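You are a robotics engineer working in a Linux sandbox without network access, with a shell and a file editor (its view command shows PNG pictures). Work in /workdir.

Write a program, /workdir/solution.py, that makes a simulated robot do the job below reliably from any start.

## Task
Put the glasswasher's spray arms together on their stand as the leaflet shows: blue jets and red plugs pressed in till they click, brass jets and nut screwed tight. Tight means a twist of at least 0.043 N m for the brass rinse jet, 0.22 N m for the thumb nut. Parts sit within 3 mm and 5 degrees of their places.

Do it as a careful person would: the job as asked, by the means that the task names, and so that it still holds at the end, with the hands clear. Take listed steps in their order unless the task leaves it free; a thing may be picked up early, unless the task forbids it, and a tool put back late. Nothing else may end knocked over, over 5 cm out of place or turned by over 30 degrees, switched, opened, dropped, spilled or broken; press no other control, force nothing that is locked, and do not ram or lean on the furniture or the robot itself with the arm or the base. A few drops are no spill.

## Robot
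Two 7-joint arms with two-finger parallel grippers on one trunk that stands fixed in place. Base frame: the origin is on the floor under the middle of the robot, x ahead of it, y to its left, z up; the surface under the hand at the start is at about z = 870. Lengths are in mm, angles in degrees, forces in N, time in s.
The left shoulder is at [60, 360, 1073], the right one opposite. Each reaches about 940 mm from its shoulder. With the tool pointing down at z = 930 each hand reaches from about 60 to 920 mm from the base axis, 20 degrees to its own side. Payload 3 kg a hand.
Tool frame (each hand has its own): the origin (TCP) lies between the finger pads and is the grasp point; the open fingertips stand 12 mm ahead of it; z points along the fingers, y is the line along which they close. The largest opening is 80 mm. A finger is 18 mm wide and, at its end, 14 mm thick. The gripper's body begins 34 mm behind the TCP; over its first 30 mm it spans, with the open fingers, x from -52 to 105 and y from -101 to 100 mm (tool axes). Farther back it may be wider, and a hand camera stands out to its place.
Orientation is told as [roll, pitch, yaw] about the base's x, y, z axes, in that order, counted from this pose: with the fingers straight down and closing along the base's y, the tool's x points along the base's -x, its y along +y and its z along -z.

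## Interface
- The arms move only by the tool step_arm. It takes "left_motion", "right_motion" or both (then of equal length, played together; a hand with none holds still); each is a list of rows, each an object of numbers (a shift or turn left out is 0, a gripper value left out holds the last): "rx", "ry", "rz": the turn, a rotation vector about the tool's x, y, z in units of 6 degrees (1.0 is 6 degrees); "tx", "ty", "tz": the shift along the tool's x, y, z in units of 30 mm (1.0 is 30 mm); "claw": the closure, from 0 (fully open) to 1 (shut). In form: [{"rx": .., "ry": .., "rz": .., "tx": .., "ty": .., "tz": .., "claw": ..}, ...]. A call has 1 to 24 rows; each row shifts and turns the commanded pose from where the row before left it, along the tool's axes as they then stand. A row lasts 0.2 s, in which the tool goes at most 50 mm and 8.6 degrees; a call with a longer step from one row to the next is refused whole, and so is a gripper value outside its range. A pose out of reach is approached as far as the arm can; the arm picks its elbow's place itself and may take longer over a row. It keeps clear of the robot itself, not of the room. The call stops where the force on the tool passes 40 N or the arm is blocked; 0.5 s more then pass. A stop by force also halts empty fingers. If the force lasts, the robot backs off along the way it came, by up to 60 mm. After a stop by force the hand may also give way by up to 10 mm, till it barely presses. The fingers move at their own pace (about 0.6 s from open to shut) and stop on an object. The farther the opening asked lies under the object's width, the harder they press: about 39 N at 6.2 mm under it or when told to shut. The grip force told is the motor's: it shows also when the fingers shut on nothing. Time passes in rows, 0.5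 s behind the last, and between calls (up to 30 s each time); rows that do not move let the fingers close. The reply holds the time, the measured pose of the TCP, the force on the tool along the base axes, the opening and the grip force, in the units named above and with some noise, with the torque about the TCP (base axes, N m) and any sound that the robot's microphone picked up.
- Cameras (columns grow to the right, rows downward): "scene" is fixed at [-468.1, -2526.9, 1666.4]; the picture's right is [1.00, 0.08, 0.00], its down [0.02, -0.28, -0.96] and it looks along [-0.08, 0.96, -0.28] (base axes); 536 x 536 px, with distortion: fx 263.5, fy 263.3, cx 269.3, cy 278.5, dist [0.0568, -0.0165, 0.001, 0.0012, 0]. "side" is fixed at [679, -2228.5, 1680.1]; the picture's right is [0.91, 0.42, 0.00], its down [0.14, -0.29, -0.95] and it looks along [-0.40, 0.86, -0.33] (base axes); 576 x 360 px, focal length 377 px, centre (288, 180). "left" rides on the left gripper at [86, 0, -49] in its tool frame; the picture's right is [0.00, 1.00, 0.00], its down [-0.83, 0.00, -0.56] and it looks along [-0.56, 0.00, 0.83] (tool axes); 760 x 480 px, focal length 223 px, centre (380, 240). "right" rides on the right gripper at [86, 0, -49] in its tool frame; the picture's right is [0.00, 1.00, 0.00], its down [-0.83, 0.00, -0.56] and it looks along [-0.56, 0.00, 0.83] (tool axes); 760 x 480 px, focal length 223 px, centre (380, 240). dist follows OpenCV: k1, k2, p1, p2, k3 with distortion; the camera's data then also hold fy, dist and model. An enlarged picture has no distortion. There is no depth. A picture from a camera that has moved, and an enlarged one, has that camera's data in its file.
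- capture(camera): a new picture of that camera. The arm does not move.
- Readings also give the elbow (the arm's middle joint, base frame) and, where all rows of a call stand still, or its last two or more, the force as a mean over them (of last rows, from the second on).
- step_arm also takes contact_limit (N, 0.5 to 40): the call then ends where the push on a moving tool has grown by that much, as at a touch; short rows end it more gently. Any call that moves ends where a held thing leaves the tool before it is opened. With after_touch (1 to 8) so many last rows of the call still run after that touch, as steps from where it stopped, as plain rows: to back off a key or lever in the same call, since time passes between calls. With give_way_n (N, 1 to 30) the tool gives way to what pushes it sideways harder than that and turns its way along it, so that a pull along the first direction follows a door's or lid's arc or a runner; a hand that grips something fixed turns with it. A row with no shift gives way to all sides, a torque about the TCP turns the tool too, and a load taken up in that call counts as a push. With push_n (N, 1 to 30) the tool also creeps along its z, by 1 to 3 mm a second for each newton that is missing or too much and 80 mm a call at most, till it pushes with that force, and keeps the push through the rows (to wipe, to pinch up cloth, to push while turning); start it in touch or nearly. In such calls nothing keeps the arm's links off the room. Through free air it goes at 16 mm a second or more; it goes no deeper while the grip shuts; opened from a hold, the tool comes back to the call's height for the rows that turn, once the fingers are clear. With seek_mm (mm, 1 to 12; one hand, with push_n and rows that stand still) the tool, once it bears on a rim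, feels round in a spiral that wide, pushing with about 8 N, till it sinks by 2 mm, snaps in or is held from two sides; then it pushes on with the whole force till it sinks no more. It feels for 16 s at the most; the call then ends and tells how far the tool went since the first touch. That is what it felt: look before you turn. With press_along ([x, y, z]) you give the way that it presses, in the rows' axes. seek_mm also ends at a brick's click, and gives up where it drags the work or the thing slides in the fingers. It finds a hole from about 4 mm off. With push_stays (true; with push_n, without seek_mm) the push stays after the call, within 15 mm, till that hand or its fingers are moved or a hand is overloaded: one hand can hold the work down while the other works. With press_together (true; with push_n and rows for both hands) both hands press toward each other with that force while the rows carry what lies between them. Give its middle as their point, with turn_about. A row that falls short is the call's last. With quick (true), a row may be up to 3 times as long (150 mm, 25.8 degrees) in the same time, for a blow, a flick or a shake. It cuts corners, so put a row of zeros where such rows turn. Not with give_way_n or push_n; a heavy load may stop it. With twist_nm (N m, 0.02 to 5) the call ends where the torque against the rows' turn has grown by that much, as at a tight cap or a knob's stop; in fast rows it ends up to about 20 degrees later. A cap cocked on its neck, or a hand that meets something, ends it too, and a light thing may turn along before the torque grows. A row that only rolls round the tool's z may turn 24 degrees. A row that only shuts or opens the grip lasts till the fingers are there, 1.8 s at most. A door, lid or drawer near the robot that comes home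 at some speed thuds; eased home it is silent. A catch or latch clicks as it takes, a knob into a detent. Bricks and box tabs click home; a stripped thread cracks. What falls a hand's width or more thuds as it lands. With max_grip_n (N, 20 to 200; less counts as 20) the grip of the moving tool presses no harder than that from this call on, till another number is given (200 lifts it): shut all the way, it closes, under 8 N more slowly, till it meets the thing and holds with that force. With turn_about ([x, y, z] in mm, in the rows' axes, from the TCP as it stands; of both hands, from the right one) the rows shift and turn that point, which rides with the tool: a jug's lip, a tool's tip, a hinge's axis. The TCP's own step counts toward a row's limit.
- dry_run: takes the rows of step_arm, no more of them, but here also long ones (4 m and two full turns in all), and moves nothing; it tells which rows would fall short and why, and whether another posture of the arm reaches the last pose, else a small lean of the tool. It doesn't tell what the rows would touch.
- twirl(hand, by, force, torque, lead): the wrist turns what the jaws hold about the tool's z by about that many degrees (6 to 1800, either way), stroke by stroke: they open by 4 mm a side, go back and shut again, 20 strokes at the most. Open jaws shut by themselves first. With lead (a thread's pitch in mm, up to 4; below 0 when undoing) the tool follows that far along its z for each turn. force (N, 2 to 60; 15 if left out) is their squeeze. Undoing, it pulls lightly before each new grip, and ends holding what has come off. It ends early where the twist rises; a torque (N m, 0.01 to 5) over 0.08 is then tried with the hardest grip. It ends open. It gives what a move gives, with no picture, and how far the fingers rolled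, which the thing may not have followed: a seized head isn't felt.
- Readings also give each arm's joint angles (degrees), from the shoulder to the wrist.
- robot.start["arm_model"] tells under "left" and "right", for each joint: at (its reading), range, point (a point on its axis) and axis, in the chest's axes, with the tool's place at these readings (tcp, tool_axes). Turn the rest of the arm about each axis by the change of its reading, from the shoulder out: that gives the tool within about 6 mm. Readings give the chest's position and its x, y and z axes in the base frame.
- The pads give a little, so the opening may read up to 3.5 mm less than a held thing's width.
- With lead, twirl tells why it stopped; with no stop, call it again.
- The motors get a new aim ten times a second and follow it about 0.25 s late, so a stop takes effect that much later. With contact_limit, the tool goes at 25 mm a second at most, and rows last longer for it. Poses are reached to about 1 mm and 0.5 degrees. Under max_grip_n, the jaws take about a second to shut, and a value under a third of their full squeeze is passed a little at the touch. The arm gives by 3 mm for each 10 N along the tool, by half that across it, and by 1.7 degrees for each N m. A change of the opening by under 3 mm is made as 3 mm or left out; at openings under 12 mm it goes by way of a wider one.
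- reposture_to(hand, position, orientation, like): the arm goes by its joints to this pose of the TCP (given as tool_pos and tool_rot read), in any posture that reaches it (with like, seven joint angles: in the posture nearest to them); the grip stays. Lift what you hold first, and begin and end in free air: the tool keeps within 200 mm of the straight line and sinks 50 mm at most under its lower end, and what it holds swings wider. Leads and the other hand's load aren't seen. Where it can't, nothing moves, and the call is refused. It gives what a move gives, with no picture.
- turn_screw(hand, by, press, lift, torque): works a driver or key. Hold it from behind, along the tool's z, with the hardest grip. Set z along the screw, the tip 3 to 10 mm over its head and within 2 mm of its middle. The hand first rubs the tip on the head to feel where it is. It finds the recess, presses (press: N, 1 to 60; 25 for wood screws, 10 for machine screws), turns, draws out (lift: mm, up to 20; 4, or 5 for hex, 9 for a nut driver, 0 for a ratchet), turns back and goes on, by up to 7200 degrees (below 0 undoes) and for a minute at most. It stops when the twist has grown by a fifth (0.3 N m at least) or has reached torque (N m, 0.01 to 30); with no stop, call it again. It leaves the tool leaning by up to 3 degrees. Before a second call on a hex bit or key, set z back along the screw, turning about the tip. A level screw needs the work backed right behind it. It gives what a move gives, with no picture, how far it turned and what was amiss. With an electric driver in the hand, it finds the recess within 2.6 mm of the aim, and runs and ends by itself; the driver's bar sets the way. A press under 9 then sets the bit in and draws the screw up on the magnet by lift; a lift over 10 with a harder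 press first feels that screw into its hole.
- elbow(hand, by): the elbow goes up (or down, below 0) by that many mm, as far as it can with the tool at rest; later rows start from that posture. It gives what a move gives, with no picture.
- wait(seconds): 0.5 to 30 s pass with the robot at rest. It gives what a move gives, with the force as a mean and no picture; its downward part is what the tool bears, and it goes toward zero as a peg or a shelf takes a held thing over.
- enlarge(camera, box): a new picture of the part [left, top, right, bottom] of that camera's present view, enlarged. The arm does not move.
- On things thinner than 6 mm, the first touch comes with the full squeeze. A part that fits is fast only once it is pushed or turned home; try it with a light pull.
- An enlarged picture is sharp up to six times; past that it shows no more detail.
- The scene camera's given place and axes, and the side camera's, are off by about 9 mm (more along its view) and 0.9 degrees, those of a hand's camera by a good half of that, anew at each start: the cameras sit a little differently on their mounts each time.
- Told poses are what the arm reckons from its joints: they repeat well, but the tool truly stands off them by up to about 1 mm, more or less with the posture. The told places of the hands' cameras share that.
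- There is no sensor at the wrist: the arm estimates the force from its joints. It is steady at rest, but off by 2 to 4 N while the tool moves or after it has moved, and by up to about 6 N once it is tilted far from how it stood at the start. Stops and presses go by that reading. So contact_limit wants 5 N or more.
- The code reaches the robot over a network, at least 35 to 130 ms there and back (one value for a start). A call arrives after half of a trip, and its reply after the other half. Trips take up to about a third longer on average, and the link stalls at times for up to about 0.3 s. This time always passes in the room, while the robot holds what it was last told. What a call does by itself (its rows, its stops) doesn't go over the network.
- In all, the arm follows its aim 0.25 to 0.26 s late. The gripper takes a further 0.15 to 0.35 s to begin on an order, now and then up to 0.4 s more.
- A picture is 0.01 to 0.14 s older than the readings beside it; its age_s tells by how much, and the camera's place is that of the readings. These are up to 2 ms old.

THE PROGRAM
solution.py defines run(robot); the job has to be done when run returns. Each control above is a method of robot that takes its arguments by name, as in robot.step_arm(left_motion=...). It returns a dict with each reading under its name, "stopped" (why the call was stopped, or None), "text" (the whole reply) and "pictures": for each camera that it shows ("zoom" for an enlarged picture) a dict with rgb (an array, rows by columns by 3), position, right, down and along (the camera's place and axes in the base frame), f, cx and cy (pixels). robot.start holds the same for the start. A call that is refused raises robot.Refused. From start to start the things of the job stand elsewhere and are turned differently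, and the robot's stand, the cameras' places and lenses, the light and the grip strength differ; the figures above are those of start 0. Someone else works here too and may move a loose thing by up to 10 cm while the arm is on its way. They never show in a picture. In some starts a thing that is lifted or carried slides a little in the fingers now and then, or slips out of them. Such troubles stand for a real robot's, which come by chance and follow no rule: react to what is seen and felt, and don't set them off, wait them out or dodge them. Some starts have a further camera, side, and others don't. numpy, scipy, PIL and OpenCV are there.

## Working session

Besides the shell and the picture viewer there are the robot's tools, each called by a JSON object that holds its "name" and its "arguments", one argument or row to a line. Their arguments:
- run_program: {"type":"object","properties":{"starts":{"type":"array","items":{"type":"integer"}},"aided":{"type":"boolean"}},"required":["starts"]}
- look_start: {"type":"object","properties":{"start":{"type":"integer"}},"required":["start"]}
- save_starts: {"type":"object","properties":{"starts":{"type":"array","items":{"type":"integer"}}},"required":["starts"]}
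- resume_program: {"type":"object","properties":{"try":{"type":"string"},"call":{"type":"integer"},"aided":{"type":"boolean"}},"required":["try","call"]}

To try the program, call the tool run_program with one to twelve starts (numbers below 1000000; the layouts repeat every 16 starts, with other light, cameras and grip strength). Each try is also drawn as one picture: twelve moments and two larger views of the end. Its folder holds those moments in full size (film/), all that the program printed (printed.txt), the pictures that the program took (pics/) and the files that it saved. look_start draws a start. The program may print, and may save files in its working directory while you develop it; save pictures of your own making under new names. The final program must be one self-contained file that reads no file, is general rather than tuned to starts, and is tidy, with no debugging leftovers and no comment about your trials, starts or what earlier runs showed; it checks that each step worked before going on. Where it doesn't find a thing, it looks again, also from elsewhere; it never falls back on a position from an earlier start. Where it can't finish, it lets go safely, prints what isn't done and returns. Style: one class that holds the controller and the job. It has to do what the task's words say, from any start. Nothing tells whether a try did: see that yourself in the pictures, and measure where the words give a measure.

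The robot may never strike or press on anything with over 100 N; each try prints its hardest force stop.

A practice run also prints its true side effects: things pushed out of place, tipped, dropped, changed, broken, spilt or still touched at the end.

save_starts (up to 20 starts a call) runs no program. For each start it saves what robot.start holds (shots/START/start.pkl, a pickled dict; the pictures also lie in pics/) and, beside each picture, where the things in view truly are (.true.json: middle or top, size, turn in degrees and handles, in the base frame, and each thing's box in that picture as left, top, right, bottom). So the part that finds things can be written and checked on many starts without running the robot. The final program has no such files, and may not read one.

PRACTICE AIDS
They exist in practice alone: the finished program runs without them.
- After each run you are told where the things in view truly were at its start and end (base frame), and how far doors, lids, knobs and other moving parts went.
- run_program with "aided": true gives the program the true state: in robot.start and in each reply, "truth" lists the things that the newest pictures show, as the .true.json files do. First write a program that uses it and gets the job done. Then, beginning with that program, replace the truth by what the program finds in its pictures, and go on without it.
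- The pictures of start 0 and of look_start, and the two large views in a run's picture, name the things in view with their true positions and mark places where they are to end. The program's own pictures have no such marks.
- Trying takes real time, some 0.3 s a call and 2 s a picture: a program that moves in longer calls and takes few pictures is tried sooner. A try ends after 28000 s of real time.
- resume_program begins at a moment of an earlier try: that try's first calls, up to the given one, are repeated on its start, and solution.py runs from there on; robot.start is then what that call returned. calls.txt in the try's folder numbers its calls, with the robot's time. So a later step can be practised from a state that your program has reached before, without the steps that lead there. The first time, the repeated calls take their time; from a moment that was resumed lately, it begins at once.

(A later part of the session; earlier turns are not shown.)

{"name": "run_program", "arguments": {
  "starts": [28,29,30,31,16,17,18,19]
}}

```text
start 28: the program ran to its end; ended at 1871 s after 774 calls; force stops 0; side effects: none; picture: runs/023_start28/film.png
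truly, at the start (base frame, mm): thrust ring middle [610.0, -100.0, 891.0], turned -90.0 degrees; wide wash arm middle [756.0, 184.0, 889.0], turned -93.0 degrees; spacer sleeve middle [800.0, -174.0, 881.0], turned 28.0 degrees; narrow rinse arm middle [740.0, -155.0, 887.0], turned -90.0 degrees; spindle washer middle [610.0, -225.0, 888.0], turned -90.0 degrees; push-in jet middle [558.0, 267.0, 886.0], turned 97.0 degrees; push-in jet middle [541.0, 317.0, 885.0], turned -124.0 degrees; push-in jet middle [640.0, 153.0, 885.0], turned 115.0 degrees; push-in jet middle [576.0, 193.0, 885.0], turned 101.0 degrees; push-in jet middle [582.0, 161.0, 885.0], turned 115.0 degrees; push-in jet middle [679.0, 163.0, 886.0], turned 125.0 degrees; flush plug middle [615.0, 325.0, 889.0], turned -90.0 degrees; flush plug middle [670.0, 325.0, 889.0], turned -90.0 degrees; brass rinse jet middle [781.0, -10.0, 885.0], turned -95.0 degrees; brass rinse jet middle [685.0, -93.0, 885.0], turned 159.0 degrees; brass rinse jet middle [519.0, -249.0, 886.0], turned -173.0 degrees
truly, at the end (base frame, mm): thrust ring middle [605.0, 26.0, 922.0], turned -73.0 degrees; wide wash arm middle [605.0, 27.0, 937.0], turned -91.0 degrees; spacer sleeve middle [605.0, 26.0, 959.0], turned 56.0 degrees; narrow rinse arm middle [605.0, 26.0, 979.0], turned 179.0 degrees; spindle washer middle [605.0, 26.0, 989.0], turned -69.0 degrees; push-in jet middle [606.0, 133.0, 953.0], turned 76.0 degrees; push-in jet middle [606.0, 103.0, 953.0], turned 120.0 degrees; push-in jet middle [604.0, -49.0, 953.0], turned -92.0 degrees; push-in jet middle [604.0, -79.0, 953.0], turned -121.0 degrees; push-in jet middle [604.0, -19.0, 953.0], turned -117.0 degrees; push-in jet middle [605.0, 73.0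, 953.0], turned -17.0 degrees; flush plug middle [603.0, -110.0, 951.0], turned -76.0 degrees; flush plug middle [607.0, 164.0, 951.0], turned -143.0 degrees; brass rinse jet middle [667.0, 26.0, 993.0], turned -39.0 degrees; brass rinse jet middle [737.0, 25.0, 993.0], turned 41.0 degrees; brass rinse jet middle [543.0, 27.0, 993.0], turned 112.0 degrees
Setback: the red plug has shifted between the fingers.
Setback: the red plug is not home.
The spray arms are assembled.
time 1871.0 real 2419 calls 774

start 29: the program ran to its end; ended at 1706 s after 708 calls; force stops 0; side effects: none; picture: runs/023_start29/film.png
truly, at the start (base frame, mm): thrust ring middle [610.0, -100.0, 891.0], turned -90.0 degrees; wide wash arm middle [740.0, 205.0, 889.0], turned -90.0 degrees; spacer sleeve middle [610.0, -165.0, 889.0], turned -90.0 degrees; narrow rinse arm middle [740.0, -155.0, 887.0], turned -90.0 degrees; spindle washer middle [610.0, -225.0, 888.0], turned -90.0 degrees; push-in jet middle [553.0, 289.0, 885.0], turned 146.0 degrees; push-in jet middle [632.0, 397.0, 877.0], turned 125.0 degrees; push-in jet middle [644.0, 175.0, 885.0], turned 24.0 degrees; push-in jet middle [545.0, 188.0, 885.0], turned 174.0 degrees; push-in jet middle [571.0, 227.0, 885.0], turned -165.0 degrees; push-in jet middle [684.0, 147.0, 885.0], turned -179.0 degrees; flush plug middle [615.0, 325.0, 889.0], turned -90.0 degrees; flush plug middle [670.0, 325.0, 889.0], turned -90.0 degrees; brass rinse jet middle [828.0, -170.0, 877.0], turned -55.0 degrees; brass rinse jet middle [683.0, -97.0, 885.0], turned -120.0 degrees; brass rinse jet middle [670.0, -220.0, 891.0], turned -90.0 degrees
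truly, at the end (base frame, mm): thrust ring middle [605.0, 25.0, 922.0], turned -97.0 degrees; wide wash arm middle [605.0, 25.0, 937.0], turned -91.0 degrees; spacer sleeve middle [605.0, 24.0, 959.0], turned -83.0 degrees; narrow rinse arm middle [605.0, 24.0, 979.0], turned -1.0 degrees; spindle washer middle [605.0, 25.0, 989.0], turned -60.0 degrees; push-in jet middle [606.0, 101.0, 953.0], turned 142.0 degrees; push-in jet middle [604.0, -81.0, 953.0], turned -145.0 degrees; push-in jet middle [605.0, -21.0, 953.0], turned -12.0 degrees; push-in jet middle [606.0, 71.0, 953.0], turned 3.0 degrees; push-in jet middle [604.0, -51.0, 953.0], turned -101.0 degrees; push-in jet middle [606.0, 131.0, 953.0], turned 88.0 degrees; flush plug middle [607.0, 162.0, 951.0], turned -108.0 degrees; flush plug middle [604.0, -112.0, 951.0], turned -132.0 degrees; brass rinse jet middle [737.0, 21.0, 993.0], turned -18.0 degrees; brass rinse jet middle [543.0, 25.0, 993.0], turned -63.0 degrees; brass rinse jet middle [667.0, 23.0, 993.0], turned 19.0 degrees
The spray arms are assembled.
time 1706.1 real 2221 calls 708

start 30: the program ran to its end; ended at 1773 s after 729 calls; force stops 0; side effects: none; picture: runs/023_start30/film.png
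truly, at the start (base frame, mm): thrust ring middle [610.0, -250.0, 891.0], turned -90.0 degrees; wide wash arm middle [740.0, 55.0, 889.0], turned -90.0 degrees; spacer sleeve middle [698.0, -330.0, 889.0], turned 174.0 degrees; narrow rinse arm middle [740.0, -305.0, 887.0], turned -90.0 degrees; spindle washer middle [610.0, -375.0, 888.0], turned -90.0 degrees; push-in jet middle [590.0, -16.0, 885.0], turned -88.0 degrees; push-in jet middle [519.0, 81.0, 885.0], turned -148.0 degrees; push-in jet middle [672.0, -1.0, 885.0], turned -111.0 degrees; push-in jet middle [670.0, 120.0, 891.0], turned -90.0 degrees; push-in jet middle [499.0, 131.0, 877.0], turned 163.0 degrees; push-in jet middle [670.0, 40.0, 891.0], turned -90.0 degrees; flush plug middle [615.0, 175.0, 889.0], turned -90.0 degrees; flush plug middle [670.0, 175.0, 889.0], turned -90.0 degrees; brass rinse jet middle [646.0, -272.0, 885.0], turned -114.0 degrees; brass rinse jet middle [796.0, -345.0, 877.0], turned 72.0 degrees; brass rinse jet middle [697.0, -393.0, 885.0], turned -130.0 degrees
truly, at the end (base frame, mm): thrust ring middle [605.0, -125.0, 922.0], turned -72.0 degrees; wide wash arm middle [605.0, -125.0, 937.0], turned -90.0 degrees; spacer sleeve middle [605.0, -125.0, 959.0], turned -164.0 degrees; narrow rinse arm middle [605.0, -126.0, 979.0], turned -179.0 degrees; spindle washer middle [605.0, -125.0, 989.0], turned -80.0 degrees; push-in jet middle [605.0, -171.0, 953.0], turned 159.0 degrees; push-in jet middle [606.0, -19.0, 953.0], turned 69.0 degrees; push-in jet middle [605.0, -201.0, 953.0], turned -157.0 degrees; push-in jet middle [606.0, -79.0, 953.0], turned -106.0 degrees; push-in jet middle [605.0, -231.0, 953.0], turned 18.0 degrees; push-in jet middle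 [606.0, -49.0, 953.0], turned -38.0 degrees; flush plug middle [606.0, 12.0, 951.0], turned -107.0 degrees; flush plug middle [604.0, -262.0, 951.0], turned -100.0 degrees; brass rinse jet middle [737.0, -123.0, 993.0], turned -118.0 degrees; brass rinse jet middle [473.0, -129.0, 993.0], turned 156.0 degrees; brass rinse jet middle [667.0, -124.0, 993.0], turned 4.0 degrees
Setback: the blue jet is not where it was.
Setback: the blue jet is not where it was.
The spray arms are assembled.
time 1772.5 real 2481 calls 729

start 31: the program ran to its end; ended at 1729 s after 709 calls; force stops 0; side effects: none; picture: runs/023_start31/film.png
truly, at the start (base frame, mm): thrust ring middle [710.0, -250.0, 891.0], turned -90.0 degrees; wide wash arm middle [840.0, 55.0, 889.0], turned -90.0 degrees; spacer sleeve middle [744.0, -332.0, 889.0], turned -172.0 degrees; narrow rinse arm middle [840.0, -305.0, 887.0], turned -90.0 degrees; spindle washer middle [710.0, -375.0, 888.0], turned -90.0 degrees; push-in jet middle [677.0, -24.0, 885.0], turned -77.0 degrees; push-in jet middle [722.0, 250.0, 877.0], turned -82.0 degrees; push-in jet middle [687.0, 49.0, 885.0], turned 129.0 degrees; push-in jet middle [794.0, 58.0, 885.0], turned -119.0 degrees; push-in jet middle [642.0, 38.0, 885.0], turned 125.0 degrees; push-in jet middle [766.0, -29.0, 885.0], turned 171.0 degrees; flush plug middle [715.0, 175.0, 889.0], turned -90.0 degrees; flush plug middle [770.0, 175.0, 889.0], turned -90.0 degrees; brass rinse jet middle [846.0, -124.0, 885.0], turned 6.0 degrees; brass rinse jet middle [907.0, -354.0, 877.0], turned -133.0 degrees; brass rinse jet middle [636.0, -266.0, 885.0], turned -143.0 degrees
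truly, at the end (base frame, mm): thrust ring middle [705.0, -125.0, 922.0], turned -89.0 degrees; wide wash arm middle [705.0, -125.0, 937.0], turned -89.0 degrees; spacer sleeve middle [706.0, -125.0, 959.0], turned -150.0 degrees; narrow rinse arm middle [705.0, -125.0, 979.0], turned -179.0 degrees; spindle washer middle [705.0, -125.0, 989.0], turned -90.0 degrees; push-in jet middle [706.0, -171.0, 953.0], turned -154.0 degrees; push-in jet middle [705.0, -79.0, 953.0], turned 155.0 degrees; push-in jet middle [706.0, -201.0, 953.0], turned -141.0 degrees; push-in jet middle [704.0, -19.0, 953.0], turned 101.0 degrees; push-in jet middle [704.0, -49.0, 953.0], turned 121.0 degrees; push-in jet middle [706.0, -231.0, 953.0], turned -119.0 degrees; flush plug middle [707.0, -262.0, 951.0], turned -81.0 degrees; flush plug middle [704.0, 12.0, 951.0], turned -117.0 degrees; brass rinse jet middle [767.0, -123.0, 993.0], turned 57.0 degrees; brass rinse jet middle [643.0, -126.0, 993.0], turned 111.0 degrees; brass rinse jet middle [837.0, -122.0, 993.0], turned 88.0 degrees
The spray arms are assembled.
time 1729.2 real 2270 calls 709

start 16: the program ran to its end; ended at 377 s after 129 calls; force stops 0; side effects: none; picture: runs/023_start16/film.png
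truly, at the start (base frame, mm): thrust ring middle [710.0, -100.0, 891.0], turned -90.0 degrees; wide wash arm middle [846.0, 256.0, 889.0], turned -82.0 degrees; spacer sleeve middle [710.0, -165.0, 889.0], turned -90.0 degrees; narrow rinse arm middle [840.0, -155.0, 887.0], turned -90.0 degrees; spindle washer middle [710.0, -225.0, 888.0], turned -90.0 degrees; push-in jet middle [643.0, 241.0, 885.0], turned 26.0 degrees; push-in jet middle [633.0, 287.0, 885.0], turned 180.0 degrees; push-in jet middle [758.0, 161.0, 885.0], turned -103.0 degrees; push-in jet middle [640.0, 184.0, 885.0], turned 179.0 degrees; push-in jet middle [608.0, 220.0, 879.0], turned -159.0 degrees; push-in jet middle [794.0, 54.0, 885.0], turned 173.0 degrees; flush plug middle [715.0, 325.0, 889.0], turned -90.0 degrees; flush plug middle [770.0, 325.0, 889.0], turned -90.0 degrees; brass rinse jet middle [863.0, 14.0, 885.0], turned -146.0 degrees; brass rinse jet middle [929.0, -193.0, 877.0], turned -35.0 degrees; brass rinse jet middle [622.0, -242.0, 885.0], turned -81.0 degrees
truly, at the end (base frame, mm): thrust ring middle [705.0, 25.0, 922.0], turned -78.0 degrees; wide wash arm middle [846.0, 256.0, 889.0], turned -82.0 degrees; spacer sleeve middle [710.0, -165.0, 889.0], turned -90.0 degrees; narrow rinse arm middle [840.0, -155.0, 887.0], turned -90.0 degrees; spindle washer middle [710.0, -225.0, 888.0], turned -90.0 degrees; push-in jet middle [643.0, 246.0, 886.0], turned 89.0 degrees; push-in jet middle [631.0, 282.0, 886.0], turned -110.0 degrees; push-in jet middle [755.0, 156.0, 886.0], turned -122.0 degrees; push-in jet middle [635.0, 188.0, 886.0], turned 141.0 degrees; push-in jet middle [608.0, 220.0, 879.0], turned -159.0 degrees; push-in jet middle [794.0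, 59.0, 886.0], turned 93.0 degrees; flush plug middle [715.0, 325.0, 889.0], turned -90.0 degrees; flush plug middle [770.0, 325.0, 889.0], turned -90.0 degrees; brass rinse jet middle [546.0, 24.0, 878.0], turned -136.0 degrees; brass rinse jet middle [929.0, -193.0, 877.0], turned -35.0 degrees; brass rinse jet middle [616.0, -243.0, 886.0], turned -172.0 degrees
Setback: no free path for the right hand.
Setback: no free path for the right hand.
Setback: no free path for the right hand.
Setback: no free path for the right hand.
Setback: no free path for the right hand.
Setback: no free path for the right hand.
Setback: no free path for the right hand.
Setback: no free path for the right hand.
Setback: no free path for the right hand.
Setback: no free path for the right hand.
Not done: 1 x wide arm, 6 x blue jet, 2 x red plug, 1 x green sleeve, 1 x narrow arm, 4 x brass jet, 1 x washer, 1 x thumb nut, setting the arms crosswise.
time 376.7 real 729 calls 129

start 17: the program ran to its end; ended at 2117 s after 873 calls; force stops 0; side effects: none; picture: runs/023_start17/film.png
truly, at the start (base frame, mm): thrust ring middle [660.0, -200.0, 891.0], turned -90.0 degrees; wide wash arm middle [790.0, 105.0, 889.0], turned -90.0 degrees; spacer sleeve middle [660.0, -265.0, 889.0], turned -90.0 degrees; narrow rinse arm middle [790.0, -255.0, 887.0], turned -90.0 degrees; spindle washer middle [660.0, -325.0, 888.0], turned -90.0 degrees; push-in jet middle [597.0, 82.0, 886.0], turned -64.0 degrees; push-in jet middle [687.0, 166.0, 885.0], turned 169.0 degrees; push-in jet middle [667.0, 24.0, 885.0], turned -166.0 degrees; push-in jet middle [603.0, 141.0, 885.0], turned -179.0 degrees; push-in jet middle [582.0, 217.0, 885.0], turned -173.0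 degrees; push-in jet middle [716.0, 28.0, 885.0], turned -122.0 degrees; flush plug middle [665.0, 225.0, 889.0], turned -90.0 degrees; flush plug middle [720.0, 225.0, 889.0], turned -90.0 degrees; brass rinse jet middle [848.0, -272.0, 877.0], turned 104.0 degrees; brass rinse jet middle [739.0, -215.0, 885.0], turned 99.0 degrees; brass rinse jet middle [543.0, -222.0, 878.0], turned -175.0 degrees
truly, at the end (base frame, mm): thrust ring middle [655.0, -75.0, 922.0], turned -85.0 degrees; wide wash arm middle [655.0, -76.0, 937.0], turned -91.0 degrees; spacer sleeve middle [655.0, -75.0, 959.0], turned -128.0 degrees; narrow rinse arm middle [655.0, -75.0, 979.0], turned -179.0 degrees; spindle washer middle [655.0, -75.0, 989.0], turned -70.0 degrees; push-in jet middle [656.0, 0.0, 953.0], turned 81.0 degrees; push-in jet middle [654.0, -182.0, 953.0], turned -152.0 degrees; push-in jet middle [654.0, -152.0, 953.0], turned -100.0 degrees; push-in jet middle [657.0, 30.0, 953.0], turned 76.0 degrees; push-in jet middle [656.0, -30.0, 953.0], turned 50.0 degrees; push-in jet middle [655.0, -122.0, 953.0], turned -134.0 degrees; flush plug middle [657.0, 61.0, 951.0], turned -76.0 degrees; flush plug middle [654.0, -213.0, 951.0], turned -91.0 degrees; brass rinse jet middle [523.0, -77.0, 993.0], turned 152.0 degrees; brass rinse jet middle [787.0, -72.0, 993.0], turned 59.0 degrees; brass rinse jet middle [593.0, -76.0, 993.0], turned 84.0 degrees
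Setback: the brass jet does not show in its place.
Setback: the brass jet does not show in its place.
Setback: the brass jet does not show in its place.
Setback: the brass jet is not home.
Setback: the brass jet does not show in its place.
Setback: no brass jet was to be reached.
The spray arms are assembled.
time 2117.0 real 2720 calls 873

start 18: the program ran to its end; ended at 1890 s after 786 calls; force stops 0; side effects: none; picture: runs/023_start18/film.png
truly, at the start (base frame, mm): thrust ring middle [660.0, -150.0, 891.0], turned -90.0 degrees; wide wash arm middle [790.0, 155.0, 889.0], turned -90.0 degrees; spacer sleeve middle [644.0, -207.0, 889.0], turned -23.0 degrees; narrow rinse arm middle [790.0, -205.0, 887.0], turned -90.0 degrees; spindle washer middle [660.0, -275.0, 888.0], turned -90.0 degrees; push-in jet middle [627.0, 264.0, 885.0], turned 174.0 degrees; push-in jet middle [695.0, 200.0, 885.0], turned -161.0 degrees; push-in jet middle [697.0, 100.0, 885.0], turned 56.0 degrees; push-in jet middle [619.0, 133.0, 885.0], turned 111.0 degrees; push-in jet middle [579.0, 160.0, 885.0], turned -76.0 degrees; push-in jet middle [744.0, -17.0, 885.0], turned -121.0 degrees; flush plug middle [665.0, 275.0, 889.0], turned -90.0 degrees; flush plug middle [720.0, 275.0, 889.0], turned -90.0 degrees; brass rinse jet middle [750.0, -258.0, 885.0], turned 162.0 degrees; brass rinse jet middle [738.0, -158.0, 885.0], turned 30.0 degrees; brass rinse jet middle [720.0, -270.0, 891.0], turned -90.0 degrees
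truly, at the end (base frame, mm): thrust ring middle [655.0, -24.0, 922.0], turned -80.0 degrees; wide wash arm middle [655.0, -24.0, 937.0], turned -92.0 degrees; spacer sleeve middle [655.0, -24.0, 959.0], turned -51.0 degrees; narrow rinse arm middle [655.0, -24.0, 979.0], turned -179.0 degrees; spindle washer middle [656.0, -25.0, 989.0], turned -70.0 degrees; push-in jet middle [657.0, 21.0, 953.0], turned -1.0 degrees; push-in jet middle [651.0, -130.0, 953.0], turned -180.0 degrees; push-in jet middle [653.0, -70.0, 953.0], turned -82.0 degrees; push-in jet middle [659.0, 81.0, 953.0], turned 124.0 degrees; push-in jet middle [652.0, -100.0, 953.0], turned -165.0 degrees; push-in jet middle [658.0, 51.0, 953.0], turned 126.0 degrees; flush plug middle [650.0, -161.0, 951.0], turned -122.0 degrees; flush plug middle [660.0, 112.0, 951.0], turned -118.0 degrees; brass rinse jet middle [717.0, -23.0, 993.0], turned -111.0 degrees; brass rinse jet middle [523.0, -28.0, 993.0], turned 156.0 degrees; brass rinse jet middle [593.0, -26.0, 993.0], turned 129.0 degrees
Setback: the blue jet is not where it was.
Setback: the blue jet is not where it was.
Setback: the brass jet does not show in its place.
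Setback: the brass jet does not show in its place.
Setback: the brass jet does not show in its place.
The spray arms are assembled.
time 1890.3 real 2559 calls 786

start 19: the program ran to its end; ended at 1720 s after 694 calls; force stops 0; side effects: none; picture: runs/023_start19/film.png
truly, at the start (base frame, mm): thrust ring middle [710.0, -200.0, 891.0], turned -90.0 degrees; wide wash arm middle [832.0, 61.0, 889.0], turned 90.0 degrees; spacer sleeve middle [727.0, -253.0, 889.0], turned 178.0 degrees; narrow rinse arm middle [840.0, -255.0, 887.0], turned -90.0 degrees; spindle washer middle [710.0, -325.0, 888.0], turned -90.0 degrees; push-in jet middle [657.0, 130.0, 885.0], turned -166.0 degrees; push-in jet middle [660.0, 60.0, 886.0], turned -101.0 degrees; push-in jet middle [715.0, 90.0, 891.0], turned -90.0 degrees; push-in jet middle [618.0, 61.0, 886.0], turned 142.0 degrees; push-in jet middle [623.0, 245.0, 885.0], turned 163.0 degrees; push-in jet middle [747.0, 16.0, 885.0], turned -128.0 degrees; flush plug middle [715.0, 225.0, 889.0], turned -90.0 degrees; flush plug middle [770.0, 225.0, 889.0], turned -90.0 degrees; brass rinse jet middle [770.0, -240.0, 891.0], turned -90.0 degrees; brass rinse jet middle [881.0, -274.0, 885.0], turned 96.0 degrees; brass rinse jet middle [882.0, -322.0, 885.0], turned 87.0 degrees
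truly, at the end (base frame, mm): thrust ring middle [705.0, -74.0, 922.0], turned -97.0 degrees; wide wash arm middle [705.0, -74.0, 937.0], turned 90.0 degrees; spacer sleeve middle [706.0, -75.0, 959.0], turned -121.0 degrees; narrow rinse arm middle [705.0, -74.0, 979.0], turned -179.0 degrees; spindle washer middle [705.0, -75.0, 989.0], turned -70.0 degrees; push-in jet middle [705.0, 2.0, 953.0], turned 121.0 degrees; push-in jet middle [705.0, -180.0, 953.0], turned -144.0 degrees; push-in jet middle [705.0, -120.0, 953.0], turned -68.0 degrees; push-in jet middle [705.0, 32.0, 953.0], turned 7.0 degrees; push-in jet middle [705.0, -28.0, 953.0], turned 78.0 degrees; push-in jet middle [705.0, -150.0, 953.0], turned -134.0 degrees; flush plug middle [705.0, 63.0, 951.0], turned -100.0 degrees; flush plug middle [705.0, -211.0, 951.0], turned 148.0 degrees; brass rinse jet middle [767.0, -73.0, 993.0], turned -147.0 degrees; brass rinse jet middle [643.0, -76.0, 993.0], turned 138.0 degrees; brass rinse jet middle [573.0, -77.0, 993.0], turned 154.0 degrees
The spray arms are assembled.
time 1720.3 real 2306 calls 694
```

```bash
cd /workdir && cp -r src my/src_run023 && wc -l src/*.py && ls runs | tail -12 && cat runs/023_start16/printed.txt | head -60
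```

```text
  321 src/a_geometry.py
  255 src/b_vision.py
  305 src/c_control.py
  157 src/d_look.py
  152 src/e_survey.py
  173 src/f_plan.py
   91 src/g_close.py
  304 src/h_act.py
 1758 total
022_start10
022_start11
022_start8
022_start9
023_start16
023_start17
023_start18
023_start19
023_start28
023_start29
023_start30
023_start31
Setback: no free path for the right hand.
Setback: no free path for the right hand.
Setback: no free path for the right hand.
Setback: no free path for the right hand.
Setback: no free path for the right hand.
Setback: no free path for the right hand.
Setback: no free path for the right hand.
Setback: no free path for the right hand.
Setback: no free path for the right hand.
Setback: no free path for the right hand.
Not done: 1 x wide arm, 6 x blue jet, 2 x red plug, 1 x green sleeve, 1 x narrow arm, 4 x brass jet, 1 x washer, 1 x thumb nut, setting the arms crosswise.
time 376.7 real 729 calls 129
```

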